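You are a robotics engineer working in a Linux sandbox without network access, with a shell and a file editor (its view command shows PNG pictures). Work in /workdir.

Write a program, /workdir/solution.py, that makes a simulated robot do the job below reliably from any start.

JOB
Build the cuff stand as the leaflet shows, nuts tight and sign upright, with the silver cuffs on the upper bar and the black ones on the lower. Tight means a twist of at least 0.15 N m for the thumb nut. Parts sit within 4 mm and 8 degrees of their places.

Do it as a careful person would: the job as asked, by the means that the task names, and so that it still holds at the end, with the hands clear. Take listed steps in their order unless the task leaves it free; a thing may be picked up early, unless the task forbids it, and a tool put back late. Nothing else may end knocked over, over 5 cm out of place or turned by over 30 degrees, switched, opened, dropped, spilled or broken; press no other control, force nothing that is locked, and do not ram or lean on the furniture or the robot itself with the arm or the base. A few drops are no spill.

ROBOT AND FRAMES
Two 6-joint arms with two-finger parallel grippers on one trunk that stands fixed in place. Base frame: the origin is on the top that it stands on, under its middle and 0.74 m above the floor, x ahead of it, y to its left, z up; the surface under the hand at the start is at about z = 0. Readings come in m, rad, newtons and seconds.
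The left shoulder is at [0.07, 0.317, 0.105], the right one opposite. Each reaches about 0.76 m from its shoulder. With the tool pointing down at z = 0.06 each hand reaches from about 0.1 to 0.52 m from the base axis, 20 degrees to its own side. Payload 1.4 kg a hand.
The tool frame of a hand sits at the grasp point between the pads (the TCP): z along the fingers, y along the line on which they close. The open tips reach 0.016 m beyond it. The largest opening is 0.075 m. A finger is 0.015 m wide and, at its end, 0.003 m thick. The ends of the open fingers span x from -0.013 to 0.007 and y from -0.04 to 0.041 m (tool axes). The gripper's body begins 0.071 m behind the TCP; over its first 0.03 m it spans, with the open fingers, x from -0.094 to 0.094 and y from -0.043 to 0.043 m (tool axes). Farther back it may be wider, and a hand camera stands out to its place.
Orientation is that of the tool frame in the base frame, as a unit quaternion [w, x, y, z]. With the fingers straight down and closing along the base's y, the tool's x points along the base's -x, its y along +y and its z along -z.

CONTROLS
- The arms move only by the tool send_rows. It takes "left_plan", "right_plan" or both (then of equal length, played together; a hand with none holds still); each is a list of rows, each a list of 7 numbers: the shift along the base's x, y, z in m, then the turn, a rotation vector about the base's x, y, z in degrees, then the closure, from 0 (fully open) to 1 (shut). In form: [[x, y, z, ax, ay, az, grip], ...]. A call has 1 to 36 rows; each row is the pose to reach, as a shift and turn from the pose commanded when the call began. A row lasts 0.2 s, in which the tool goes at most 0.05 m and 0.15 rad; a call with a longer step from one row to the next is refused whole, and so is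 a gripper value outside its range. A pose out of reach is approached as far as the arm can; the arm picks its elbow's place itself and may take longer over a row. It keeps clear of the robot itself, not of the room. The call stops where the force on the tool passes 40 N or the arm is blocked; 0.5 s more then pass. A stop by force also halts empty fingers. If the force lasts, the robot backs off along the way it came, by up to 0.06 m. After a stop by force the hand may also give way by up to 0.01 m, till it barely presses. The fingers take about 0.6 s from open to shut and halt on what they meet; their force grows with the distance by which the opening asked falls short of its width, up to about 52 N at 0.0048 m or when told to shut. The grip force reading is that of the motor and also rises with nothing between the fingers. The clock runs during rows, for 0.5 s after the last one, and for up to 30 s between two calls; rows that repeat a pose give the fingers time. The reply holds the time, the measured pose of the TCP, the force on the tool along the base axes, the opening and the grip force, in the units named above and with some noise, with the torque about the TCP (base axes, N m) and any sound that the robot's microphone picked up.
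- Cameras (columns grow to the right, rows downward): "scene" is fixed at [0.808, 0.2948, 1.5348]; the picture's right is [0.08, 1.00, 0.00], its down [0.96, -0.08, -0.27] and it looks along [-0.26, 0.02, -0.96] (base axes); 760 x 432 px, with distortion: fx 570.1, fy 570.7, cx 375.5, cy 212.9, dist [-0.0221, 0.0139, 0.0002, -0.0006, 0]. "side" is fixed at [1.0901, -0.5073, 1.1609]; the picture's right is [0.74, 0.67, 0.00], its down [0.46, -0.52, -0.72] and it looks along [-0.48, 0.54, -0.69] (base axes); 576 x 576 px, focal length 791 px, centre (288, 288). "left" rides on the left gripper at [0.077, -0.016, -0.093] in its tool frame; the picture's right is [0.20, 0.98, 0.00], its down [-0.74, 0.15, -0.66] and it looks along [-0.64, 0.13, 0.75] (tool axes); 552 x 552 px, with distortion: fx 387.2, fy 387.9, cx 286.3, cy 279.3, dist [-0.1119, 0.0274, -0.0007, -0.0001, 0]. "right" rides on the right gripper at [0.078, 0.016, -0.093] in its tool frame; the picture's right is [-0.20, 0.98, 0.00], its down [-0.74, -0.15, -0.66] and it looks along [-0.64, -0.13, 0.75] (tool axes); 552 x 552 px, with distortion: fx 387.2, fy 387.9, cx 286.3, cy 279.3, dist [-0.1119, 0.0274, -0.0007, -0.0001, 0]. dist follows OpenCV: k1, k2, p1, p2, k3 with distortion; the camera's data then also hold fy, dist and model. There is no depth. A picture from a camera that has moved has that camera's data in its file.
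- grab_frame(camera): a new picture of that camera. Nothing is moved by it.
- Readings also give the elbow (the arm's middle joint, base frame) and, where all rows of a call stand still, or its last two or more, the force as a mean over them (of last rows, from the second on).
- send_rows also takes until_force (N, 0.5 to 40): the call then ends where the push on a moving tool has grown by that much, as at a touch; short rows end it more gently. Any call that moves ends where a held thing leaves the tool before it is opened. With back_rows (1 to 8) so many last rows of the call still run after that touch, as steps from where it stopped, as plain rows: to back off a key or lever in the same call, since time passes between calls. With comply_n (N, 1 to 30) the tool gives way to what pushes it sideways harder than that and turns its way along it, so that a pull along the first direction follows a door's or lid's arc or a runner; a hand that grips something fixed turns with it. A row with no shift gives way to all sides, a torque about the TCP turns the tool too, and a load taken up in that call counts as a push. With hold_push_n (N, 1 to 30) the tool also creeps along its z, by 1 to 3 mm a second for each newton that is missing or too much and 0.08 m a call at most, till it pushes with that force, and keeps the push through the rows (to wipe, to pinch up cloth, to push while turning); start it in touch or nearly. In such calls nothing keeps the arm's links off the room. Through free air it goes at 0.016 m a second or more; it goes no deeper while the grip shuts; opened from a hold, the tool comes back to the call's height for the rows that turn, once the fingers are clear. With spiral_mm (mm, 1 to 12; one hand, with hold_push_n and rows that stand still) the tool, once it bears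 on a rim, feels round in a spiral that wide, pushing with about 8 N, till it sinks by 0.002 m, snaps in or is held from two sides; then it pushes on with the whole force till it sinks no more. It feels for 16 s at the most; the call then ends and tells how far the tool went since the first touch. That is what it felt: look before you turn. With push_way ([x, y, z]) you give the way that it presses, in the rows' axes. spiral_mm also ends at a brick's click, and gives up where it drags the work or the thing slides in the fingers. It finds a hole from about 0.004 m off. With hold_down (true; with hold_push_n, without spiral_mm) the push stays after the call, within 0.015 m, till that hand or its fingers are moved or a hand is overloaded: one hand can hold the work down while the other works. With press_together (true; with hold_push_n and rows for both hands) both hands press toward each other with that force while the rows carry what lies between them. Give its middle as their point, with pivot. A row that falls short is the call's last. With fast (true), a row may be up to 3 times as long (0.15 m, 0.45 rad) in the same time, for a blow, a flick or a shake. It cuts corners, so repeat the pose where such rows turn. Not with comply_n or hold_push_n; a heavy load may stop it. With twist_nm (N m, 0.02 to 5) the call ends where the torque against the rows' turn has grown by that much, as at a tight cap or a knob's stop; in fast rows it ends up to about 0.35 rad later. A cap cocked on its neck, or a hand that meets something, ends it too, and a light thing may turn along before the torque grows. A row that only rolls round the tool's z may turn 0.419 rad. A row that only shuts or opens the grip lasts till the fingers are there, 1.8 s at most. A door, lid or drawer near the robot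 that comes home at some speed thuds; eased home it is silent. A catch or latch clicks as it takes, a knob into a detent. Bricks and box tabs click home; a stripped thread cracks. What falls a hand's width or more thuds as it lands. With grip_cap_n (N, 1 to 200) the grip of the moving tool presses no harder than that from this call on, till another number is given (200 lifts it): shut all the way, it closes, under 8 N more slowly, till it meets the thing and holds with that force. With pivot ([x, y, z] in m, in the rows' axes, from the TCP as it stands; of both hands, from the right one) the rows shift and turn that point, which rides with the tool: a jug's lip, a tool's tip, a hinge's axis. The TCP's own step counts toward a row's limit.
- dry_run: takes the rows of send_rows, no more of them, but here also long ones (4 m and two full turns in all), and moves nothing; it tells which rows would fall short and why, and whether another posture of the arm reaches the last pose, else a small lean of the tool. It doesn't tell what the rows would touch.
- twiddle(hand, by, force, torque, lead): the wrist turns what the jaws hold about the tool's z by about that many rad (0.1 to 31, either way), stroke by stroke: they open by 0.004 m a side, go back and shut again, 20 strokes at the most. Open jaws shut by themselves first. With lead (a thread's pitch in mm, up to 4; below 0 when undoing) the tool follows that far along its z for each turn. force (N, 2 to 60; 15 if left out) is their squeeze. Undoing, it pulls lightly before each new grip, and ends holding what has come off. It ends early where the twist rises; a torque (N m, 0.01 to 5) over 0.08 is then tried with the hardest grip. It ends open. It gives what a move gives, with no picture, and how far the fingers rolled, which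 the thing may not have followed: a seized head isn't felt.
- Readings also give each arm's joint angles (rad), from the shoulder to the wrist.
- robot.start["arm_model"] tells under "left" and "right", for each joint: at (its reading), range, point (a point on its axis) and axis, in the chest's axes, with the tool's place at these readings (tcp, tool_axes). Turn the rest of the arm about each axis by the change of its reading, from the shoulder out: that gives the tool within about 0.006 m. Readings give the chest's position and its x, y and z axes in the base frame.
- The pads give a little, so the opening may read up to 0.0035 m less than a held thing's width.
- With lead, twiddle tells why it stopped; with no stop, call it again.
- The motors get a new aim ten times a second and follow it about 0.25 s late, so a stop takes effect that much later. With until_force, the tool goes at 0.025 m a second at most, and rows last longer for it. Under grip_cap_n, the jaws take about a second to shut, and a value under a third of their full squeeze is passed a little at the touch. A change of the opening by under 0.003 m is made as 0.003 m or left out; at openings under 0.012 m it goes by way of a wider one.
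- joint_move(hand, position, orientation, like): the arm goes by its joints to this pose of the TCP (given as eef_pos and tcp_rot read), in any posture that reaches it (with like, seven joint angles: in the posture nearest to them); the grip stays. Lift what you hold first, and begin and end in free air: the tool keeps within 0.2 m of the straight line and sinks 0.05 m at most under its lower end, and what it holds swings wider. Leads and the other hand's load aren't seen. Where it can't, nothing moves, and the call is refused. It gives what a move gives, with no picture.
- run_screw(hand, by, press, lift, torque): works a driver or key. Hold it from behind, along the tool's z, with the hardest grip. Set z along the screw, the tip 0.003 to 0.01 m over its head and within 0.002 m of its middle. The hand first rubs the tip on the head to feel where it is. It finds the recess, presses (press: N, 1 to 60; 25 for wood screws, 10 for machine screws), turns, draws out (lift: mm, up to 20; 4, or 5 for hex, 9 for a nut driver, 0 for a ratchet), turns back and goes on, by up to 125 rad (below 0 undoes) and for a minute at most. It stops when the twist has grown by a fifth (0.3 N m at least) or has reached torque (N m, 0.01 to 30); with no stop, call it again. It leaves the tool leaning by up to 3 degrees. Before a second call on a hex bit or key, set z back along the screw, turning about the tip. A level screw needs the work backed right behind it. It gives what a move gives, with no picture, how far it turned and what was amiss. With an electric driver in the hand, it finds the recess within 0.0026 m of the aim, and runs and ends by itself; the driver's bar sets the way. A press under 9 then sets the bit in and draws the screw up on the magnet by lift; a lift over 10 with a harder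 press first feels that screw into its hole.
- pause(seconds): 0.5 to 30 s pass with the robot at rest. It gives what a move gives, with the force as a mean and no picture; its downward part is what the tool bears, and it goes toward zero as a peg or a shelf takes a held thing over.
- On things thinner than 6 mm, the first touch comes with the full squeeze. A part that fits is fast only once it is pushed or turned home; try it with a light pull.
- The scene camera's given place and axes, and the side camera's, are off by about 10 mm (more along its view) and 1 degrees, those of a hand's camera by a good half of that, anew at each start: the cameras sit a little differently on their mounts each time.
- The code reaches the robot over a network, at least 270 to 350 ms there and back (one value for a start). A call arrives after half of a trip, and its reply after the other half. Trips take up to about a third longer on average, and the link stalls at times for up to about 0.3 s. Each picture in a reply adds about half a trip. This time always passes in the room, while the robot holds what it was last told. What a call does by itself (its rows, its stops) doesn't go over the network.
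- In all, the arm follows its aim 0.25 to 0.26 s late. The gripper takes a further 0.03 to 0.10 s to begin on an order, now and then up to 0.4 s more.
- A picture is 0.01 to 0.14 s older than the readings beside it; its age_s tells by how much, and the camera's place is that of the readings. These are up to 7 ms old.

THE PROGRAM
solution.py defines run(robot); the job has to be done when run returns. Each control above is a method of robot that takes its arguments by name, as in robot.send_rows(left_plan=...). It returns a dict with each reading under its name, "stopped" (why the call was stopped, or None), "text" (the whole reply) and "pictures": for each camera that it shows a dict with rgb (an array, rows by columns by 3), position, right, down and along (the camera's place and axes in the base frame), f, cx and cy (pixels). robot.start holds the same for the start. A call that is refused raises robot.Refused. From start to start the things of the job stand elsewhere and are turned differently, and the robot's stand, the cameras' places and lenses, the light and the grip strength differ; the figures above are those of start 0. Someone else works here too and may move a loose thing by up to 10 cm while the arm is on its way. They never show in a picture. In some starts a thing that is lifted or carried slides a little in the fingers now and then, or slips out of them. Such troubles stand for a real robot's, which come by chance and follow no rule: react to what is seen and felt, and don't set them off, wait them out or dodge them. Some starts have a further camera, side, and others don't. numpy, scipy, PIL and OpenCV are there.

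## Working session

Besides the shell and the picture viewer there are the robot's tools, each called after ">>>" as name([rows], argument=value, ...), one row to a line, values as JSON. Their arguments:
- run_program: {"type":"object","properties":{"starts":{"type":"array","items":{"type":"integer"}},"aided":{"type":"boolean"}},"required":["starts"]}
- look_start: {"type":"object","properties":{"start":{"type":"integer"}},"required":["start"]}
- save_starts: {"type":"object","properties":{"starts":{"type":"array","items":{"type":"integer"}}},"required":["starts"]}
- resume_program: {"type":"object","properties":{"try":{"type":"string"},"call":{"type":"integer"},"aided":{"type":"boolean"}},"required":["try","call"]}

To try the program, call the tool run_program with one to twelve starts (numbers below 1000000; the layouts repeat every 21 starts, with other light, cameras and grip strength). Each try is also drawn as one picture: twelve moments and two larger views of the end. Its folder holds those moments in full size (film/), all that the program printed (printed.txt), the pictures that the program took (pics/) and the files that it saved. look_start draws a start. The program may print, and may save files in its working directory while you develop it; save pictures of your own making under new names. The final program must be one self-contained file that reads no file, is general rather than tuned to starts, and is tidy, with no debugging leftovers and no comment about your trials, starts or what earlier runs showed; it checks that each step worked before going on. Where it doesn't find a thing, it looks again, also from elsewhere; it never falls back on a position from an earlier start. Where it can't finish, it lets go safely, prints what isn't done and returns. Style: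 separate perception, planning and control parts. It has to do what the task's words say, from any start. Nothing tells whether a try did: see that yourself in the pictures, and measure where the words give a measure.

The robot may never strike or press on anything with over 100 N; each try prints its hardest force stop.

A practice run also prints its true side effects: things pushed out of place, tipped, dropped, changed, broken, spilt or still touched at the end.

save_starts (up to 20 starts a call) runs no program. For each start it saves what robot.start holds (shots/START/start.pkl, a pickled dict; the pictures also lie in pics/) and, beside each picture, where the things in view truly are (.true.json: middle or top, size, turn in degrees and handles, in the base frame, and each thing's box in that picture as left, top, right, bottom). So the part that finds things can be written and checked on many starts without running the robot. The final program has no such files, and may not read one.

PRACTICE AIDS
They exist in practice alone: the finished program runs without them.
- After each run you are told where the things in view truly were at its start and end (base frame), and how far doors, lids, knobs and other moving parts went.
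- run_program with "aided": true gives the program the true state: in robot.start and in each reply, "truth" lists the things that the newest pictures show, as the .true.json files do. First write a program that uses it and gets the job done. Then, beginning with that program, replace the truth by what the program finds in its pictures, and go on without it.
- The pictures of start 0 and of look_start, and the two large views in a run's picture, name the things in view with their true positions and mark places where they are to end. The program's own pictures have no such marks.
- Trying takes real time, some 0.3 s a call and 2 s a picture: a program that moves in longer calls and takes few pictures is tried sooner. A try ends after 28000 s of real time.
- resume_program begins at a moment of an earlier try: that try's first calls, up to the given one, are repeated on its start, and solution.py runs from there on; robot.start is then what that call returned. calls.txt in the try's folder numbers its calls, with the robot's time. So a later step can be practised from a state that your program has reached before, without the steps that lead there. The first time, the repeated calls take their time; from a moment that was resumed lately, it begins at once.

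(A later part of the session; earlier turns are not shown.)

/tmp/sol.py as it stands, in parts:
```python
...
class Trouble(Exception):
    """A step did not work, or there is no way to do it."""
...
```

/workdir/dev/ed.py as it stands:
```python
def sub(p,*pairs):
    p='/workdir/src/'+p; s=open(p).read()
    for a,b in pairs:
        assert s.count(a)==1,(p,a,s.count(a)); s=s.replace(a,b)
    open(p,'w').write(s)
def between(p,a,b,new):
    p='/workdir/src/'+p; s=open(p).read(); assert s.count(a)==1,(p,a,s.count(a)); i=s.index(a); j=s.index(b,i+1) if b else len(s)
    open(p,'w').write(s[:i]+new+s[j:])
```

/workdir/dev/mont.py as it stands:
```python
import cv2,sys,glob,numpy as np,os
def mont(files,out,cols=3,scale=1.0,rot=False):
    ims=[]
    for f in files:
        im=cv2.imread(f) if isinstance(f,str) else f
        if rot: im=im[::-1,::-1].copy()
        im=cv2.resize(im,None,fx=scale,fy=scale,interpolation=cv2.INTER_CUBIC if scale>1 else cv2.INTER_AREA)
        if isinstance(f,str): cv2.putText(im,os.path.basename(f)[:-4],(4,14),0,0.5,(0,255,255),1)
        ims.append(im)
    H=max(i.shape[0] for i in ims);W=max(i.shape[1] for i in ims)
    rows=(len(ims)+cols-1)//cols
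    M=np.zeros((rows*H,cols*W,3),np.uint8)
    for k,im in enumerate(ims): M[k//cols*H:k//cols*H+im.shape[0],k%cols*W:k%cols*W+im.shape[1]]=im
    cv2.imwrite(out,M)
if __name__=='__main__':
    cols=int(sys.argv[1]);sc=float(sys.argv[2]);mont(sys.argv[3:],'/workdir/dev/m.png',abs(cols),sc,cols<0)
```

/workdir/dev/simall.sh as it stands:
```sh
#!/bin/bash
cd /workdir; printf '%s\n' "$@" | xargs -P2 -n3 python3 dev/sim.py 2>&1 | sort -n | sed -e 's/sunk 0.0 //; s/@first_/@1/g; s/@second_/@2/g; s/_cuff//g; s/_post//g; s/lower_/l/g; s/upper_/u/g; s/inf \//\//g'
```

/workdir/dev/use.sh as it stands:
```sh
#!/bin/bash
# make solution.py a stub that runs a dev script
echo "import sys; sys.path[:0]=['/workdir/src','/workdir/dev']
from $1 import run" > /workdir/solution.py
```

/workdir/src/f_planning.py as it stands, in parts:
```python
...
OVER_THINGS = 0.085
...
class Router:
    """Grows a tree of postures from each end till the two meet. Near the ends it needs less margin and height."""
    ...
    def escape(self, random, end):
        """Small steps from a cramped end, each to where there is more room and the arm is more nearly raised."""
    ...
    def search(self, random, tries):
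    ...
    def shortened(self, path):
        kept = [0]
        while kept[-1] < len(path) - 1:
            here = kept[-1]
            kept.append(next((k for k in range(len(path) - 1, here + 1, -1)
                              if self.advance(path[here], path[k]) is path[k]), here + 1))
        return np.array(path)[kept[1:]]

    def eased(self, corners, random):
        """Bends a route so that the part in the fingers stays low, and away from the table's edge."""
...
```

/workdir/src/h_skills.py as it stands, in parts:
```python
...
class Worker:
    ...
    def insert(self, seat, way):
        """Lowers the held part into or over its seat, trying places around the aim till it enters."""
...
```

```bash
cd /workdir; cat > /tmp/e9.py <<'E'
import sys; sys.path.insert(0,'/workdir/dev')
from ed import *
between('f_planning.py','''        router = Router(room, start, goal, opening, held, wide, OVER_THINGS)''',None,'''        router = Router(room, start, goal, opening, held, wide, OVER_THINGS)
        corners = router.search(self.random, 100)
        if corners is None:
            out, into = (router.escape(self.random, end) for end in (start, goal))
            for margin, height, tries in ((wide, OVER_THINGS, 100), (0.7 * wide, 0, 200), (0.4 * wide, 0, 400)):
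                corners = Router(room, out[-1], into[-1], opening, held, margin, height).search(self.random, tries)
                if corners is not None:
                    break
            else:
                raise Trouble('there is no free way for the arm')
            narrow = Router(room, start, goal, opening, held, 0.75 * wide, height)
            corners = narrow.shortened([*out, *corners[:-1], *into[::-1]])
        return corners if held is None else router.eased(corners, self.random)
''')
E
python3 /tmp/e9.py; bash dev/simall.sh 6 | cut -c1-200; bash dev/use.sh x5; cat dev/x5.py
```

```text
6 OK | r 0.28 brg -12 rel -47 927s cpu 57s | carry 7.6 aside black cuff inf 4.7 @sign 0.4 @short 6.9 /2.9 1.2 @tall /2.4 1.2 @lbar 1.1 @ubar 4.4 /3.0 1.9 @lnut 0.9 @unut 1.7 @1silver 2.1 @2silver 2.9 
from drv import *
def run(raw): main(raw,'sign')
```

>>> run_program(starts=[52,67,30,31], aided=true)

```text
start 52: the program ran to its end; ended at 356 s after 111 calls; force stops 0; side effects: none; picture: runs/044_start52/film.png
truly, at the start (base frame, m): stand base middle [0.249, 0.336, 0.022], turned 90.0 degrees; short post middle [0.266, 0.564, 0.019], turned -71.0 degrees; velvet bar middle [0.203, 0.066, 0.032], turned 90.0 degrees; black polish cuff middle [0.412, 0.152, 0.04], turned -179.0 degrees; black polish cuff middle [0.294, 0.188, 0.04], turned -78.0 degrees; tall post middle [0.196, 0.607, 0.019], turned -15.0 degrees; velvet bar middle [0.276, -0.021, 0.032], turned 97.0 degrees; silver cuff middle [0.407, 0.613, 0.04], turned -89.0 degrees; silver cuff middle [0.439, 0.726, 0.04], turned 50.0 degrees; cream sign middle [0.405, 0.405, 0.037], turned 90.0 degrees; thumb nut middle [0.392, 0.074, 0.015], turned -179.0 degrees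; thumb nut middle [0.302, 0.483, 0.015], turned -17.0 degrees; sign holder middle [0.405, 0.405, 0.016], turned 90.0 degrees; green work board middle [0.309, 0.335, 0.005], turned 90.0 degrees; boxed cuff middle [0.185, -0.345, 0.034], turned 180.0 degrees; boxed cuff middle [0.185, -0.44, 0.034], turned 180.0 degrees
truly, at the end (base frame, m): stand base middle [0.315, 0.316, 0.022], turned -34.0 degrees; short post middle [0.266, 0.564, 0.019], turned -89.0 degrees; velvet bar middle [0.203, 0.066, 0.032], turned 90.0 degrees; black polish cuff middle [0.412, 0.152, 0.04], turned -179.0 degrees; black polish cuff middle [0.293, 0.188, 0.04], turned -78.0 degrees; tall post middle [0.196, 0.607, 0.019], turned -69.0 degrees; velvet bar middle [0.276, -0.021, 0.032], turned 97.0 degrees; silver cuff middle [0.407, 0.613, 0.04], turned -89.0 degrees; cream sign middle [0.28, 0.264, 0.048], turned -34.0 degrees; thumb nut middle [0.392, 0.074, 0.015], turned -179.0 degrees; thumb nut middle [0.302, 0.483, 0.015], turned -17.0 degrees; green work board middle [0.309, 0.335, 0.005], turned 90.0 degrees; sign holder middle [0.405, 0.405, 0.016], turned 90.0 degrees; boxed cuff middle [0.185, -0.345, 0.034], turned 180.0 degrees; boxed cuff middle [0.185, -0.44, 0.034], turned 180.0 degrees
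DONE troubles 1

start 67: the program ran to its end; ended at 439 s after 123 calls; force stops 0; side effects: none; picture: runs/044_start67/film.png
truly, at the start (base frame, m): stand base middle [0.247, 0.471, 0.022], turned 90.0 degrees; short post middle [0.262, 0.7, 0.019], turned -72.0 degrees; velvet bar middle [0.199, 0.238, 0.032], turned 74.0 degrees; black polish cuff middle [0.368, 0.223, 0.04], turned 65.0 degrees; black polish cuff middle [0.405, 0.136, 0.04], turned 126.0 degrees; tall post middle [0.192, 0.742, 0.019], turned -16.0 degrees; velvet bar middle [0.293, 0.201, 0.032], turned 90.0 degrees; silver cuff middle [0.404, 0.348, 0.04], turned 42.0 degrees; silver cuff middle [0.29, 0.818, 0.04], turned -157.0 degrees; cream sign middle [0.402, 0.542, 0.037], turned 90.0 degrees; thumb nut middle [0.435, 0.487, 0.015], turned -91.0 degrees; thumb nut middle [0.451, 0.731, 0.015], turned -87.0 degrees; cuff stand leaflet middle [-0.039, 0.736, 0.133], turned 79.0 degrees; boxed cuff middle [0.185, -0.34, 0.034], turned 180.0 degrees; boxed cuff middle [0.185, -0.245, 0.034], turned 180.0 degrees; green work board middle [0.307, 0.471, 0.005], turned 90.0 degrees
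truly, at the end (base frame, m): stand base middle [0.271, 0.444, 0.022], turned -15.0 degrees; short post middle [0.262, 0.7, 0.019], turned -76.0 degrees; velvet bar middle [0.199, 0.238, 0.032], turned 74.0 degrees; black polish cuff middle [0.368, 0.223, 0.04], turned 65.0 degrees; black polish cuff middle [0.405, 0.136, 0.04], turned 126.0 degrees; tall post middle [0.192, 0.742, 0.019], turned -14.0 degrees; velvet bar middle [0.293, 0.201, 0.032], turned 90.0 degrees; silver cuff middle [0.384, 0.294, 0.04], turned 42.0 degrees; silver cuff middle [0.29, 0.818, 0.04], turned -157.0 degrees; cream sign middle [0.255, 0.383, 0.048], turned -15.0 degrees; thumb nut middle [0.435, 0.487, 0.015], turned -91.0 degrees; thumb nut middle [0.291, 0.585, 0.015], turned -143.0 degrees; green work board middle [0.307, 0.472, 0.005], turned 90.0 degrees; sign holder middle [0.402, 0.542, 0.016], turned 90.0 degrees; boxed cuff middle [0.185, -0.34, 0.034], turned 180.0 degrees; boxed cuff middle [0.185, -0.245, 0.034], turned 180.0 degrees
DONE troubles 0

start 30: the program ran to its end; ended at 307 s after 98 calls; force stops 0; side effects: none; picture: runs/044_start30/film.png
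truly, at the start (base frame, m): stand base middle [0.296, 0.358, 0.022], turned 90.0 degrees; short post middle [0.31, 0.586, 0.019], turned -71.0 degrees; velvet bar middle [0.164, 0.127, 0.027], turned 93.0 degrees; black polish cuff middle [0.504, 0.212, 0.04], turned 173.0 degrees; black polish cuff middle [0.41, 0.031, 0.04], turned 165.0 degrees; tall post middle [0.24, 0.629, 0.019], turned -18.0 degrees; velvet bar middle [0.343, 0.088, 0.032], turned 90.0 degrees; silver cuff middle [0.418, 0.584, 0.04], turned -121.0 degrees; silver cuff middle [0.306, 0.739, 0.04], turned 162.0 degrees; cream sign middle [0.451, 0.429, 0.037], turned 90.0 degrees; thumb nut middle [0.534, 0.089, 0.012], turned 60.0 degrees; thumb nut middle [0.413, 0.237, 0.015], turned 150.0 degrees; green work board middle [0.356, 0.358, 0.005], turned 90.0 degrees; sign holder middle [0.451, 0.429, 0.016], turned 90.0 degrees; boxed cuff middle [0.235, -0.345, 0.034], turned 180.0 degrees; boxed cuff middle [0.235, -0.44, 0.034], turned 180.0 degrees
truly, at the end (base frame, m): stand base middle [0.342, 0.359, 0.022], turned -46.0 degrees; short post middle [0.31, 0.586, 0.019], turned -82.0 degrees; velvet bar middle [0.164, 0.127, 0.027], turned 92.0 degrees; black polish cuff middle [0.504, 0.212, 0.04], turned 173.0 degrees; black polish cuff middle [0.41, 0.031, 0.04], turned 165.0 degrees; tall post middle [0.24, 0.629, 0.019], turned -36.0 degrees; velvet bar middle [0.343, 0.088, 0.032], turned 90.0 degrees; silver cuff middle [0.418, 0.584, 0.04], turned -121.0 degrees; silver cuff middle [0.306, 0.739, 0.04], turned 162.0 degrees; cream sign middle [0.296, 0.314, 0.047], turned -46.0 degrees; thumb nut middle [0.534, 0.089, 0.012], turned 60.0 degrees; thumb nut middle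 [0.261, 0.068, 0.015], turned 110.0 degrees; green work board middle [0.356, 0.358, 0.005], turned 90.0 degrees; boxed cuff middle [0.235, -0.345, 0.034], turned 180.0 degrees; sign holder middle [0.45, 0.429, 0.016], turned 90.0 degrees; boxed cuff middle [0.235, -0.44, 0.034], turned 180.0 degrees
DONE troubles 0

start 31: the program ran to its end; ended at 320 s after 133 calls; force stops 0; side effects: none; picture: runs/044_start31/film.png
truly, at the start (base frame, m): stand base middle [0.249, 0.336, 0.022], turned 90.0 degrees; short post middle [0.266, 0.564, 0.019], turned -71.0 degrees; velvet bar middle [0.203, 0.066, 0.032], turned 90.0 degrees; black polish cuff middle [0.412, 0.152, 0.04], turned -179.0 degrees; black polish cuff middle [0.294, 0.188, 0.04], turned -78.0 degrees; tall post middle [0.196, 0.607, 0.019], turned -15.0 degrees; velvet bar middle [0.276, -0.021, 0.032], turned 97.0 degrees; silver cuff middle [0.407, 0.613, 0.04], turned -89.0 degrees; silver cuff middle [0.439, 0.726, 0.04], turned 50.0 degrees; cream sign middle [0.405, 0.405, 0.037], turned 90.0 degrees; thumb nut middle [0.392, 0.074, 0.015], turned -179.0 degrees; thumb nut middle [0.302, 0.483, 0.015], turned -17.0 degrees; sign holder middle [0.405, 0.405, 0.016], turned 90.0 degrees; green work board middle [0.309, 0.335, 0.005], turned 90.0 degrees; boxed cuff middle [0.185, -0.345, 0.034], turned 180.0 degrees; boxed cuff middle [0.185, -0.44, 0.034], turned 180.0 degrees
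truly, at the end (base frame, m): stand base middle [0.343, 0.304, 0.022], turned -36.0 degrees; short post middle [0.266, 0.564, 0.019], turned -95.0 degrees; velvet bar middle [0.203, 0.066, 0.032], turned 90.0 degrees; black polish cuff middle [0.259, 0.692, 0.04], turned -159.0 degrees; black polish cuff middle [0.294, 0.188, 0.04], turned -78.0 degrees; tall post middle [0.196, 0.607, 0.019], turned -130.0 degrees; velvet bar middle [0.276, -0.021, 0.032], turned 97.0 degrees; silver cuff middle [0.407, 0.613, 0.04], turned -89.0 degrees; silver cuff middle [0.439, 0.726, 0.04], turned 50.0 degrees; cream sign middle [0.305, 0.252, 0.047], turned -36.0 degrees; thumb nut middle [0.392, 0.074, 0.015], turned -179.0 degrees; thumb nut middle [0.302, 0.483, 0.015], turned -17.0 degrees; green work board middle [0.31, 0.335, 0.005], turned 90.0 degrees; sign holder middle [0.405, 0.405, 0.016], turned 90.0 degrees; boxed cuff middle [0.185, -0.345, 0.034], turned 180.0 degrees; boxed cuff middle [0.185, -0.44, 0.034], turned 180.0 degrees
DONE troubles 0
```

```bash
cd /workdir; for s in 52 67 30 31; do echo "## $s"; grep -h -E "^a_geom|DOUBLE|MOVED|CHECKPOINT" runs/044_start$s/log.txt | cut -c1-110; grep -h "tone " runs/044_start$s/log.txt | awk '{printf "%s%s ", substr($2,5,1), $NF}'; echo; grep -h SURVEY runs/044_start$s/log.txt | grep -o "sign.*" | cut -c1-330; done
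```

```text
## 52
a_geometry.Trouble: a silver cuff is nowhere to be found
== CHECKPOINT finding the parts call 65 t 256.5 cpu 170
   MOVED? black cuff 0.5 0.65 [13.11  2.75]
== CHECKPOINT placing the base call 82 t 297.4 cpu 180
== CHECKPOINT making room call 85 t 309.2 cpu 188
== CHECKPOINT sign call 110 t 354.9 cpu 196
'0.2 0.8 1.2 0.3 0.4 0.5 0.4 0.4 0.1 
sign [-1  2  0] 1 | base [0 1 0] 1 | bar [-1  1  0] 1 | bar [-1  0  0] 0 | tall [-2  4  0] 0 | short [-1  2  0] 1 | black [-2  0 -4] 5 | black [0 0 0] 0 | silver [2 3 0] 1 | silver [1 1 0] 2 | holder [-1  1  0] 1 | nut [-2  0  0] 1 | nut [1 2 0] 2
## 67
== CHECKPOINT finding the parts call 46 t 189.1 cpu 122
   MOVED? black cuff 0.5 0.65 [-15.05  -5.6 ]
   MOVED? silver cuff 0.45 0.23 [ -9.7 -27.9]
== CHECKPOINT placing the base call 63 t 242.8 cpu 148
   MOVED? black cuff 0.5 0.64 [-14.36  -6.47]
== CHECKPOINT making room call 100 t 387.4 cpu 233
   MOVED? silver cuff 0.45 0.47 [12.63 10.65]
== CHECKPOINT sign call 122 t 438.4 cpu 253
'0.6 0.7 1.1 1.2 0.6 0.5 0.4 0.9 
sign [-2 -2  0] 0 | base [-3 -1  0] 0 | bar [-4 -1  0] 0 | bar [-4  0  0] 0 | tall [ 0 -1  0] 0 | short [-2 -3  0] 0 | black [-5 -3  0] 0 | black [-5 -2  0] 0 | silver [-4  0  0] 1 | silver [-23 -57   0] 0 | holder [-3 -2  0] 0 | nut [-3 -2  0] 1 | nut [-3 -3  0] 3
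## 30
== CHECKPOINT finding the parts call 38 t 157.1 cpu 100
== CHECKPOINT placing the base call 55 t 209.7 cpu 120
   MOVED? silver cuff 0.45 0.41 [14.71  9.49]
== CHECKPOINT making room call 75 t 264.4 cpu 140
== CHECKPOINT sign call 97 t 306.2 cpu 147
'0.4 0.3 1.1 0.6 0.2 0.2 0.2 0.2 
sign [-5  2  0] 1 | base [-5  2  0] 1 | bar [-3  1  1] 1 | bar [-3  4  0] 1 | tall [-5  0  0] 1 | short [-5  3  0] 1 | black [-2  3  0] 0 | black [-3  3  0] 0 | silver [-7  2  0] 1 | silver [-5  4  0] 1 | holder [-6  3  0] 1 | nut [-4  2  0] 0 | nut [-5  4  9] 90
## 31
== CHECKPOINT finding the parts call 27 t 104.2 cpu 70
== CHECKPOINT placing the base call 41 t 141.9 cpu 80
== CHECKPOINT making room call 59 t 197.8 cpu 103
== CHECKPOINT sign call 132 t 319.1 cpu 124
'0.4 0.1 1.5 0.8 1.4 1.3 1.4 1.4 1.4 1.4 1.4 1.7 2.0 1.1 0.2 1.5 2.7 2.6 1.1 0.2 1.5 2.8 2.8 2.0 
sign [-14   4   0] 0 | base [-13   3   0] 0 | bar [-12   4   0] 0 | bar [-10   1   0] 1 | tall [-15   1   0] 0 | short [-15   2   0] 0 | black [-13   4   0] 0 | black [-13   3   0] 1 | silver [-17  -3   0] 1 | silver [-16  -2   0] 2 | holder [-14   4   0] 0 | nut [-12   3   1] 8 | nut [-14   4   0] 2
```

```bash
cd /workdir; cat dev/st.sh; bash dev/st.sh 44_31 "sign" | cut -c1-140 | head -70; grep -n -B9 "see nut" runs/044_start30/log.txt | grep -E "stance|nut|PIC" | head -24 | cut -c1-130
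```

```text
#!/bin/bash
# dev/st.sh run_start "step name" : that step's log, compact
f=$(ls -d /workdir/runs/0*${1%_*}_start${1#*_})/log.txt
awk -v p="==== STEP $2" '$0==p{on=1;next} /^==== STEP/{on=0} on' $f | grep -v "^  File\|^    [a-z~(]\|see fingers\|^Traceback\|^a_geo\|^      *[~^]" | sed -E 's/ +/ /g; s/None share/sh/; s/share/sh/; s/; the commanded pose.*//; s/trail //; s/\[ /[/g; s/ \]/]/g' | cut -c1-${W:-150}
direct 0.26749207366238376
 > 20 rows t 202.9 [0.7 2. 2.1] [-0.1 -0.1 -0.3 -0.1 0.2 -0.6] F [-0.3, 1.0, 1.5] T [0.02, -0.01, -0.02] w 0.023 0.0
 PIC 62
 see base True sh 0.87 n 84 off [4.1 -0.6 -0.7 -0.1 -0.7 -0.2] sd [1. 1. 0.6 0.2 0.2 0.2]
 see (tight) sh 0.73 n 97 off [-0.2 1.8 -0.5 0.5 0. 0.1] 
 tone sign [0.52 0.06 -0.04] 1.5
 see sign True sh 0.99 n 97 off [-4.6 1.8 0.1 0.6 -0.2 0.] sd [0.7 0.6 0.7 0.4 0.4 0.2]
 > 4 rows t 207.1 [-0.5 1.4 1.5] [-0.2 0.2 -0.6 0.6 0.1 -0.3] F [-0.3, 1.1, 1.9] T [-0.03, 0.06, -0.03] w 0.023 0.1
 > 2 rows t 208.3 [-0.7 0.4 -0.8] [-0.1 0.2 -0.1 0.2 -0.1 -0.2] F [4.4, 3.3, 1.4] T [0.03, 0.05, -0.03] w 0.023 0.0
 > 4 rows t 209.9 [0.1 -0.1 -0.4] [0. 0.1 -0.1 0.1 0. 0.2] F [-0.1, 0.5, 2.3] T [0.04, 0.04, 0.03] w 0.023 0.1
 > 2 rows t 212.3 [0. -0.8 -1.5] [0.1 0.1 0.2 -0.2 0. 0.3] F [0.3, 0.7, 0.3] T [0.02, -0.01, -0.03] w 0.0022 33.2
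 > 5 rows t 214.1 [0.9 0.2 -2.2] [0. 0.3 0. -0.2 0. 0.2] F [-0.6, 0.3, -3.2] T [0.03, -0.04, 0.02] w 0.0022 33.2
 PIC 68
 see base True sh 0.84 n 87 off [1.1 0.9 0. 0.2 -0.2 0.1] sd [0.8 0.8 0.6 0.2 0.2 0.2]
 tone sign [0.47 0.08 -0.02] 0.8
 see sign True sh 0.99 n 56 off [3.2 0.2 1.4 -0.2 0.3 0.1] sd [1. 0.5 1.3 1. 1.8 1.]
 > 30 rows t 222.7 [-0.8 -0.6 0.5] [0.1 -0.1 0. 0.1 0.1 0.6] F [5.4, -0.2, 1.6] T [-0.01, 0.07, 0.04] w 0.0022 33.6
 PIC 71
 see base True sh 0.95 n 146 off [-1.2 1.2 0.5 0.2 0.2 0.] sd [0.8 0.7 0.5 0.2 0.2 0.2]
 tone sign [-0.14 0.13 0.04] 1.4
 see sign True sh 0.98 n 56 off [0.5 0.1 0.5 -0.2 -0.2 0.] sd [0.6 0.3 1.1 0.3 1. 0.3]
 > 3 rows t 226.5 [-0.7 0.1 1.8] [-0.2 -0. -0.4 0.6 -0.4 -0.1] F [-0.7, -0.6, 1.5] T [-0.07, 0.08, 0.03] w 0.0022 33.9
 > 2 rows t 227.7 [-0.7 0.2 -1.3] [-0. -0. 0.3 -0.3 -0. 0.1] F [1.8, -0.8, 1.8] T [-0.05, 0.1, -0.01] w 0.0022 33.0
 > 2 rows t 229.0 [0.7 0.5 -0.4] [-0.1 -0. 0.1 -0.3 0.1 0.] F [-2.6, 1.0, -1.4] T [-0.06, 0.02, 0.0] w 0.0022 32.8
 PIC 75
 see base True sh 0.95 n 133 off [-1.4 1. 0.2 0.1 0.2 0.2] sd [0.7 0.5 0.4 0.1 0.2 0.1]
 tone sign [-0.09 0.13 0.05] 1.3
 see sign True sh 0.97 n 32 off [0. 0.1 0.3 -0.2 0.1 0.] sd [0.6 0.2 1.1 0.2 0.9 0.3]
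off [-1.78 -0.77 -3.22] [-0.14 -0.21 -0.07]
 > 2 rows t 231.4 [0.6 0.2 -0.3] [-0.1 -0. 0.1 -0.2 -0.1 -0.1] F [4.0, -1.6, 0.9] T [-0.04, 0.04, -0.01] w 0.0022 33.6
 PIC 77
 see base True sh 0.94 n 134 off [-0.9 0.4 0.2 -0. 0.1 0.1] sd [0.6 0.4 0.4 0.1 0.1 0.1]
 tone sign [-0.1 0.13 0.05] 1.4
 see sign True sh 0.97 n 32 off [0.1 0.1 0.3 -0.1 0. 0.] sd [0.6 0.2 1. 0.2 0.8 0.2]
off [-2.1 -0.5 -3.17] [-0.11 -0.17 0.03]
 > 2 rows t 233.8 [0.6 -0. -0.2] [-0. 0.1 -0. -0.1 -0. -0.1] F [2.5, -1.0, 1.1] T [0.01, -0.01, 0.01] w 0.0022 33.0
 PIC 79
 see base True sh 0.94 n 134 off [-0.6 0.2 0.2 -0. 0.1 0.1] sd [0.6 0.4 0.4 0.1 0.1 0.1]
 tone sign [-0.1 0.13 0.05] 1.4
 see sign True sh 0.97 n 32 off [0.1 0.1 0.3 -0.1 -0.1 0.] sd [0.6 0.2 1. 0.2 0.8 0.2]
off [-2.14 -0.49 -3.21] [-0.1 -0.13 0.01]
 > 4 rows t 237.1 [1.3 -0.9 4.3] [0.1 -0.4 -0.7 0.6 -0.1 0.1] F [1.0, -1.3, 10.8] T [0.11, 0.32, 0.0] w 0.0022 32.0
entered 0.0 0.0 [1.59 0.16 4.28]
 > 3 rows t 238.5 [0.7 -0.5 -1.2] [0.1 0.1 0.2 -0.4 0. 0.1] F [-0.1, 0.3, -3.0] T [-0.09, -0.05, 0.03] w 0.0022 31.5
 > 2 rows t 239.8 [1.1 0.1 0.1] [0.1 0.3 -0.3 0. 0.1 -0.1] F [1.0, 0.0, 0.8] T [-0.03, 0.04, -0.01] w 0.0022 31.7
 > 2 rows t 241.0 [1. 0.1 0.1] [0.2 0.2 -0.2 0. 0.3 -0.1] F [2.5, 0.1, 0.7] T [-0.03, 0.03, -0.04] w 0.0022 31.6
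 > 2 rows t 242.2 [-0. 1. 0.2] [-0.1 -0.3 0.2 -0.1 0.3 0.] F [3.5, -0.4, 1.5] T [0.04, 0.06, -0.01] w 0.0022 31.6
 PIC 85
 see base True sh 0.94 n 133 off [-0.5 -0.1 0.2 -0.1 0.1 0.1] sd [0.7 0.5 0.4 0.1 0.2 0.1]
 tone sign [-0.11 0.13 0.05] 1.4
 see sign True sh 0.91 n 57 off [-0.2 0.1 0.1 0.1 0.6 0.] sd [0.6 0.2 1. 0.2 0.7 0.2]
off [-3.37 0.27 -2.83] [0.17 -0.01 0.08]
 > 2 rows t 244.6 [0. 1.2 0.1] [-0. -0.2 0.2 -0.1 0.4 0.] F [3.8, -0.8, 1.1] T [0.0, 0.01, -0.03] w 0.0022 31.6
 > 2 rows t 245.9 [-0.4 0.8 0.1] [0. -0.2 0.2 -0.1 0.3 0.1] F [2.5, -0.7, 0.6] T [0.03, 0.04, 0.0] w 0.0022 31.2
 > 2 rows t 247.1 [-0.3 0.5 -0.1] [0.1 -0.2 0.2 -0.1 0.3 0.] F [-2.2, 0.8, -1.3] T [0.07, 0.0, 0.0] w 0.0022 32.0
 PIC 89
 see base True sh 0.95 n 133 off [-0.1 -0.4 -0. -0.1 0.1 -0.1] sd [0.6 0.4 0.4 0.1 0.1 0.1]
 tone sign [-0.12 0.13 0.05] 1.4
 see sign True sh 0.92 n 55 off [-0.1 0.1 0.1 0.1 0.5 0.] sd [0.6 0.2 1. 0.2 0.7 0.2]
off [-3.56 0.18 -3.03] [0.27 -0.03 0.03]
 > 2 rows t 249.5 [0.2 0.4 0.1] [0.2 0. -0. -0. 0.4 0.1] F [-3.8, 1.0, -1.4] T [0.09, -0.08, 0.01] w 0.0022 31.9
 PIC 91
 see base True sh 0.95 n 133 off [-0.2 -0.3 0. -0.1 0.1 -0.1] sd [0.6 0.4 0.4 0.1 0.1 0.1]
 tone sign [-0.12 0.13 0.05] 1.4
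 see sign True sh 0.91 n 57 off [-0.1 0.1 0.1 0.1 0.5 0.] sd [0.6 0.2 1. 0.2 0.7 0.2]
off [-3.12 0.2 -3.02] [0.23 0.1 0.07]
 > 4 rows t 252.4 [2.2 -0.1 2.3] [0.2 -0.1 -0.5 0.1 0.5 0.1] F [2.9, -0.4, 11.5] T [0.26, 0.25, 0.0] w 0.0022 31.5
entered 0.0 -1.4 [1.74 1.34 2.23]
 > 3 rows t 253.8 [1.4 0.3 6.3] [0.1 -0.8 -0.8 0.8 0.4 0.2] F [0.0, -0.7, 23.2] T [0.1, 0.14, 0.0] w 0.0022 31.7
 PIC 94
42-      see (stance [  0.   0. 180.]) None share 0.65 n 246 off [  1.2 -16.4  -2.6   1.5   1.3  -3.8] 
44-      see (stance [0. 0. 0.]) None share 0.95 n 81 off [ -3.5 -12.    3.2  -1.1  -0.9  -1.2] 
45-      see (stance [90.  0.  0.]) None share 0.16 n 102 off [-1.1 -0.1  0.1  2.5  0.1  0. ] 
46-      see (stance [88. 24. 24.]) None share 0.30 n 76 off [-11.3   0.6   7.2  -0.1  -1.8  -0. ] 
47-      see (stance [81. 47. 47.]) None share 0.46 n 89 off [-11.8   0.9  -0.2   6.4  -1.9  -0.6] 
48-      see (stance [69. 69. 69.]) None share 0.33 n 70 off [-12.3   1.6  -7.1   3.9  -1.5   0.1] 
49-      see (stance [52. 91. 91.]) None share 0.33 n 66 off [-9.5  4.2 -9.9  9.3 -2.8 -0.4] 
50-      see (stance [ 30. 110. 110.]) None share 0.29 n 28 off [ -5.7   0.5 -17.4  -4.5  -1.9   0. ] 
51:      see nut True share 0.93 n 82 off [ -2.8 -12.3   1.7  -0.4  -0.4  -1.4] sd [8.8 7.3 1.1 0.4 0.5 1.9]
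95-      see (stance [0. 0. 0.]) None share 0.35 n 102 off [ 9.5 -0.2  4.  -2.6 -3.4  0.1] 
96-      see (stance [90.  0.  0.]) None share 0.36 n 102 off [21.2 -0.1  6.7  0.1  0.1  1.9] 
97-      see (stance [88. 24. 24.]) None share 0.29 n 102 off [12.3  3.8  8.   0.7 -0.1  0.2] 
98-      see (stance [81. 47. 47.]) None share 0.36 n 102 off [ 4.9  2.5 14.2  3.2  0.5 -0.1] 
99-      see (stance [69. 69. 69.]) None share 0.33 n 102 off [-4.   3.5 13.9  6.8  0.1  0. ] 
100-      see (stance [52. 91. 91.]) None share 0.20 n 104 off [-0.2  1.4 20.1 -4.   0.7  0.3] 
101-      see (stance [ 30. 110. 110.]) None share 0.28 n 60 off [-12.5   3.2   6.9  -3.4  -0.3   0. ] 
103:      see nut False share 0.40 n 100 off [ 13.9  -1.3  10.3 -18.  -19.4   0.1] sd [7.9 5.7 2.1 0.6 0.5 0.7]
107-      see (stance [0. 0. 0.]) None share 0.35 n 102 off [11.6 -1.3  3.2 -1.9 -3.6  0. ] 
108-      see (stance [90.  0.  0.]) None share 0.33 n 102 off [19.   2.9  0.3 -2.9 -0.   0.2] 
109-      see (stance [88. 24. 24.]) None share 0.27 n 102 off [13.2  4.   8.8  0.3 -0.2  0.3] 
110-      see (stance [81. 47. 47.]) None share 0.35 n 102 off [ 5.1  3.2 15.   2.   0.3 -0.3] 
111-      see (stance [69. 69. 69.]) None share 0.35 n 102 off [-1.3  4.8 15.4  3.3 -0.  -0.2] 
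112-      see (stance [52. 91. 91.]) None share 0.24 n 102 off [-8.7  2.9 12.   0.5  0.1 -0.2] 
113-      see (stance [ 30. 110. 110.]) None share 0.35 n 60 off [-14.    3.   13.5  -1.6   0.2   0.2] 
```

```bash
cd /workdir; bash dev/st.sh 44_31 "sign" | cut -c1-140 | sed -n '71,140p' | grep -v -E "tone|see base"; python3 dev/ov.py 44_31 3 0.8 79 91 94 110 126 131 2>&1 | tail -1; grep -n "PIC" runs/044_start31/log.txt | tail -14 | tr '\n' ' '
```

```text
 see (tight) sh 0.56 n 28 off [0. 0.1 -0.1 0.2 0.2 -0.] 
 see sign True sh 0.99 n 30 off [0.8 0.2 2.2 0.3 5.6 -0.1] sd [0.6 0.2 1. 0.2 0.7 0.2]
home [1.34 1.31 4.3]
 > 5 rows t 256.8 [3.6 -0.1 7.1] [0.1 -0.5 -1.2 0.7 0.4 0.3] F [-1.6, -0.6, 27.6] T [0.08, 0.04, 0.03] w 0.0022 31.1
 PIC 96
 see sign True sh 0.78 n 29 off [-1. 0.3 1.9 0.1 1.7 0.1] sd [2.9 0.3 2.8 0.3 3.4 0.3]
home [-2.41 0.51 0.73]
 > 3 rows t 259.5 [2.6 -0.2 6.1] [0.1 -0.8 -0.7 0.4 0.4 0.4] F [-4.9, 2.2, 21.9] T [-0.01, -0.17, 0.05] w 0.0022 31.6
 > 2 rows t 261.8 [-1.1 -0.5 0.6] [-0.1 -0.5 0.3 -0.1 -0.3 0.2] F [-0.1, -1.4, 1.7] T [0.04, 0.04, 0.03] w 0.0123 0.0
 > 5 rows t 263.6 [-0.9 0.2 -0.9] [-0.3 -0.4 0.5 -0.4 -0.4 0.] F [1.1, -1.6, -0.8] T [0.02, -0.02, 0.09] w 0.0123 0.1
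 PIC 100
 see (tight) sh 0.55 n 79 off [0.4 0.3 0.2 0.3 -0. 0.5] 
 see sign True sh 0.81 n 81 off [2.4 0.5 3. -0.1 6.2 0.3] sd [0.8 1. 0.4 3. 0.3 0.6]
fitted [1.87 0.4 3.26 -0.18 6.15 0.3]
 > 13 rows t 268.6 [-0.1 -0. 0.3] [-0.2 -0.1 0. -0.1 -0.2 0.2] F [-1.3, 0.2, 0.2] T [-0.04, -0.03, 0.04] w 0.0232 0.0
 PIC 103
 see sign True sh 0.87 n 83 off [-2. -0.4 1.1 0.1 0.5 0.] sd [5.3 0.6 3. 0.5 1.6 0.4]
 > 4 rows t 272.9 [-0.4 -0.1 1.1] [-0. 0.2 -0.4 0.6 -0.1 -0.1] F [-0.8, 1.1, 2.0] T [-0.01, 0.01, 0.0] w 0.0232 0.0
 > 4 rows t 274.5 [-0.4 -0.5 1.7] [0. 0. -0.4 0.6 -0.2 -0.2] F [-0.6, 0.7, 2.5] T [-0.05, 0.04, 0.01] w 0.0232 0.0
 > 2 rows t 276.9 [0.5 0.3 0.4] [-0. 0.1 -0.2 0.2 -0. -0.3] F [0.1, 0.9, -0.3] T [-0.06, 0.08, -0.03] w 0.0022 32.7
 PIC 107
 see sign True sh 0.89 n 34 off [0.7 0.6 2. -0. 1.9 1.1] sd [2.1 0.6 1.6 1. 1.2 1.]
 > 7 rows t 280.3 [1.8 -0.2 6.3] [-0. -0.9 -0.6 0.4 0.1 0.5] F [-1.0, -1.2, 20.8] T [0.16, 0.22, 0.1] w 0.0022 31.3
 PIC 109
 see (tight) sh 0.56 n 30 off [-0.4 0. 0.1 0.4 0.4 0.1] 
 see sign True sh 0.94 n 31 off [1. 0.2 4.4 0.2 5.5 0.1] sd [1.9 0.3 1.4 0.3 1.1 0.3]
home [1.06 0.19 5.66]
 > 5 rows t 283.3 [2.2 -1.5 7.1] [0.1 -1. -0.7 0.4 -0.1 0.7] F [-3.5, 0.4, 26.3] T [0.05, 0.13, 0.04] w 0.0022 30.7
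 PIC 111
 see sign True sh 0.70 n 30 off [-1. 0.2 1.5 0.1 1.2 0.1] sd [3.4 0.3 2.6 0.3 3.5 0.3]
home [-1.01 -0.39 0.79]
 > 3 rows t 286.0 [2.8 -1.2 6.1] [0. -0.6 -0.8 0.3 -0.2 0.6] F [-5.5, -0.8, 18.9] T [0.02, 0.02, 0.08] w 0.0022 30.5
 > 2 rows t 288.3 [-0.3 0.1 0.6] [-0.1 0. -0.2 0.3 -0.1 0.] F [-0.6, 0.6, 1.1] T [0.02, 0.01, 0.02] w 0.0123 0.1
 > 5 rows t 290.1 [-0.2 0.9 -1.2] [-0.1 0. 0.2 -0.2 0.2 0.1] F [0.3, -0.8, -2.7] T [0.06, -0.07, 0.03] w 0.0123 0.1
 PIC 115
 see (tight) sh 0.59 n 78 off [0.1 0.1 0. -1.3 0. 0.4] 
 see sign True sh 0.85 n 82 off [2.5 0.3 3.6 -0.6 6.2 0.2] sd [0.8 1. 0.4 3. 0.3 0.6]
fitted [1.78 0.22 3.88 -0.63 6.14 0.27]
 > 8 rows t 294.0 [-1.6 -0.5 0.] [0. -0.5 0.4 -0.1 -0.3 -0.2] F [-4.1, 1.4, -1.8] T [-0.03, 0.01, -0.07] w 0.0232 0.1
 PIC 118
 see sign True sh 0.84 n 83 off [-1.4 -0.2 0.9 0.5 0.7 0.1] sd [5.5 0.6 2.7 0.5 1.7 0.4]
 > 4 rows t 298.2 [-0.9 -0.2 1.7] [-0.1 -0.1 -0.3 0.5 -0.4 -0.4] F [-0.6, 0.4, 1.4] T [-0.03, 0.06, -0.02] w 0.0232 0.0
 > 2 rows t 299.4 [-0.6 0.3 -1.1] [-0. -0.1 0.4 -0.2 -0. -0.2] F [3.8, 0.0, 2.0] T [-0.01, 0.04, 0.01] w 0.0232 0.0
 > 4 rows t 301.0 [-0.5 -0. 0.2] [0.1 -0.3 0.3 -0.2 0.1 0.1] F [0.4, 0.3, 2.6] T [-0.06, 0.06, -0.05] w 0.0232 0.1
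 > 2 rows t 303.8 [-0.2 1. -1.1] [-0. 0.1 0.2 -0.2 0.4 0.2] F [-0.2, -0.1, 0.3] T [0.01, 0.04, -0.03] w 0.0022 32.6
 PIC 123
 see sign True sh 0.83 n 40 off [0.7 0.3 2.2 -0.2 2.5 0.7] sd [2. 0.5 1.5 1. 1.3 1.]
 > 7 rows t 306.9 [2.7 -0.6 4.8] [0.1 -0.5 -0.6 0.1 0.2 0.7] F [-1.4, 0.1, 22.2] T [0.09, 0.16, 0.05] w 0.0025 31.5
 PIC 125
ValueError: 110 is not in list
331:    PIC 91 339:    PIC 94 346:    PIC 96 354:    PIC 100 361:    PIC 103 368:    PIC 107 373:    PIC 109 380:    PIC 111 388:    PIC 115 395:    PIC 118 403:    PIC 123 408:    PIC 125 415:    PIC 127 423:    PIC 131 
```

```bash
cd /workdir; python3 dev/ov.py 44_31 3 0.8 62 68 91 94 100 131; bash dev/st.sh 44_31 "sign" | tail -14 | cut -c1-140; for f in runs/037*/log.txt; do awk '/==== STEP sign/{p=1} /==== STEP short/{p=0} p' $f | grep -E "^(off|fitted|entered)" | sed -E 's/ +/ /g' | cut -c1-30 | tr '\n' ' ' | cut -c1-260; echo; done
```

```text
 tone sign [-0.38 0.12 0.05] 2.8
 see sign True sh 0.88 n 26 off [-0.3 0. 0.2 -0.1 0.6 -0.1] sd [3.3 0.3 2.6 0.3 3.5 0.3]
home [1.49 0.5 -0.99]
 > 2 rows t 312.5 [3.7 -1.3 4.6] [0.2 -0.5 -0.4 -0.3 0.2 0.6] F [-3.5, -1.7, 18.4] T [0.06, 0.18, 0.1] w 0.0025 29.8
 > 2 rows t 314.8 [0.3 -0.2 -0.6] [0.1 -0.1 0.2 -0.4 0.3 0.8] F [-0.8, -0.7, 1.9] T [0.02, 0.02, 0.01] w 0.0125 0.0
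 > 5 rows t 316.6 [0.3 1.5 -2.2] [-0.1 0.2 0.4 -0.5 0.5 0.5] F [1.5, -0.5, -1.8] T [0.02, -0.06, 0.05] w 0.0125 0.2
 PIC 131
 see base True sh 0.96 n 146 off [1. 0.2 1. 0. -0.2 0.1] sd [0.7 0.6 0.5 0.1 0.1 0.1]
 tone sign [-0.15 0.06 -0.07] 2.0
 see sign True sh 0.86 n 81 off [0.2 -1.7 0. 5.4 -0.1 0.1] sd [0.8 1. 0.4 3. 0.3 0.6]
fitted [0.02 -1.64 0.01 5.38 -0. 0.13]
 > 1 rows t 319.1 [0.7 1.2 -1.8] [-0. 0.1 0.3 -0.5 0.5 0.4] F [-0.1, -0.1, -2.4] T [0.02, -0.03, 0.08] w 0.0125 0.1
== CHECKPOINT sign call 132 t 319.1 cpu 124
END DONE 
off [-0.31 -0.83 0.36] [0.27 0 entered 0.0 0.0 [-0.22 0.33 1. fitted [ 0.19 1.22 0.08 -3.09  

off [-1.02 0.38 0.97] [-0.03 0 entered 0.0 0.0 [-0.6 0.28 0.6 fitted [-0.11 0.48 -0.01 1.02  

off [-0.98 -0.08 -0.12] [-0.07 entered 0.0 0.0 [-0.13 -0.29 0 fitted [-0.27 0.15 0.07 0.07 0 

off [ 0.51 -1.15 -0.89] [-0.4  off [ 1.01 -0.49 -0.67] [-0.41 entered 0.0 0.0 [0.17 0.15 1.1 fitted [ 0.33 0.08 0.07 0.13 - 

off [ 0.29 -0.9 0.82] [-0.04 - entered 0.0 0.0 [-1.35 -0.17 3 off [ 0.06 -0.37 0.23] [-0.14  entered 0.0 -1.4 [-1.76 -0.26  off [-0.11 -0.62 0.06] [-0.15  entered 0.0 1.4 [-0.9 -0.61 -0 fitted [-0.1 0.32 -0.01 0.16 - 

off [ 0.51 -1.21 0.11] [ 0.15  entered 0.0 0.0 [ 0.32 -0.19 4 off [ 0.17 -1.2 -0.03] [ 0.26  entered 0.0 -1.4 [ 0.42 -0.43  fitted [ 0.05 0.26 -0.01 -0.32 

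off [ 0.05 -0.06 0.88] [ 0.08  entered 0.0 0.0 [-0.88 0.6 0.6 fitted [ 0. -1.15 0. 5.64 -0.  


off [ 0.01 0.48 -0.45] [ 0.02  entered 0.0 0.0 [-0.44 0.06 -0 fitted [-0.02 0.48 0.01 -0.13  

off [-0.44 0.35 -0.01] [-0.01  entered 0.0 0.0 [-0.31 -0.08 0 fitted [-0.21 0.14 -0.02 0.19  

off [1.45 0.48 0.16] [-0.19 -0 off [0.75 0.86 0.51] [ 0.19 0. entered 0.0 0.0 [-0.13 -1.2 1. fitted [ 0.12 0.17 0.05 -0.02  

off [ 0.83 -0.76 -1.61] [-0.05 off [ 0.89 -0.22 -1.54] [-0.05 off [ 0.63 -0.54 -0.95] [ 0.13 entered 0.0 0.0 [ 0.56 -0.03 0 fitted [ 0.26 -0.28 0.12 -0.15 
```

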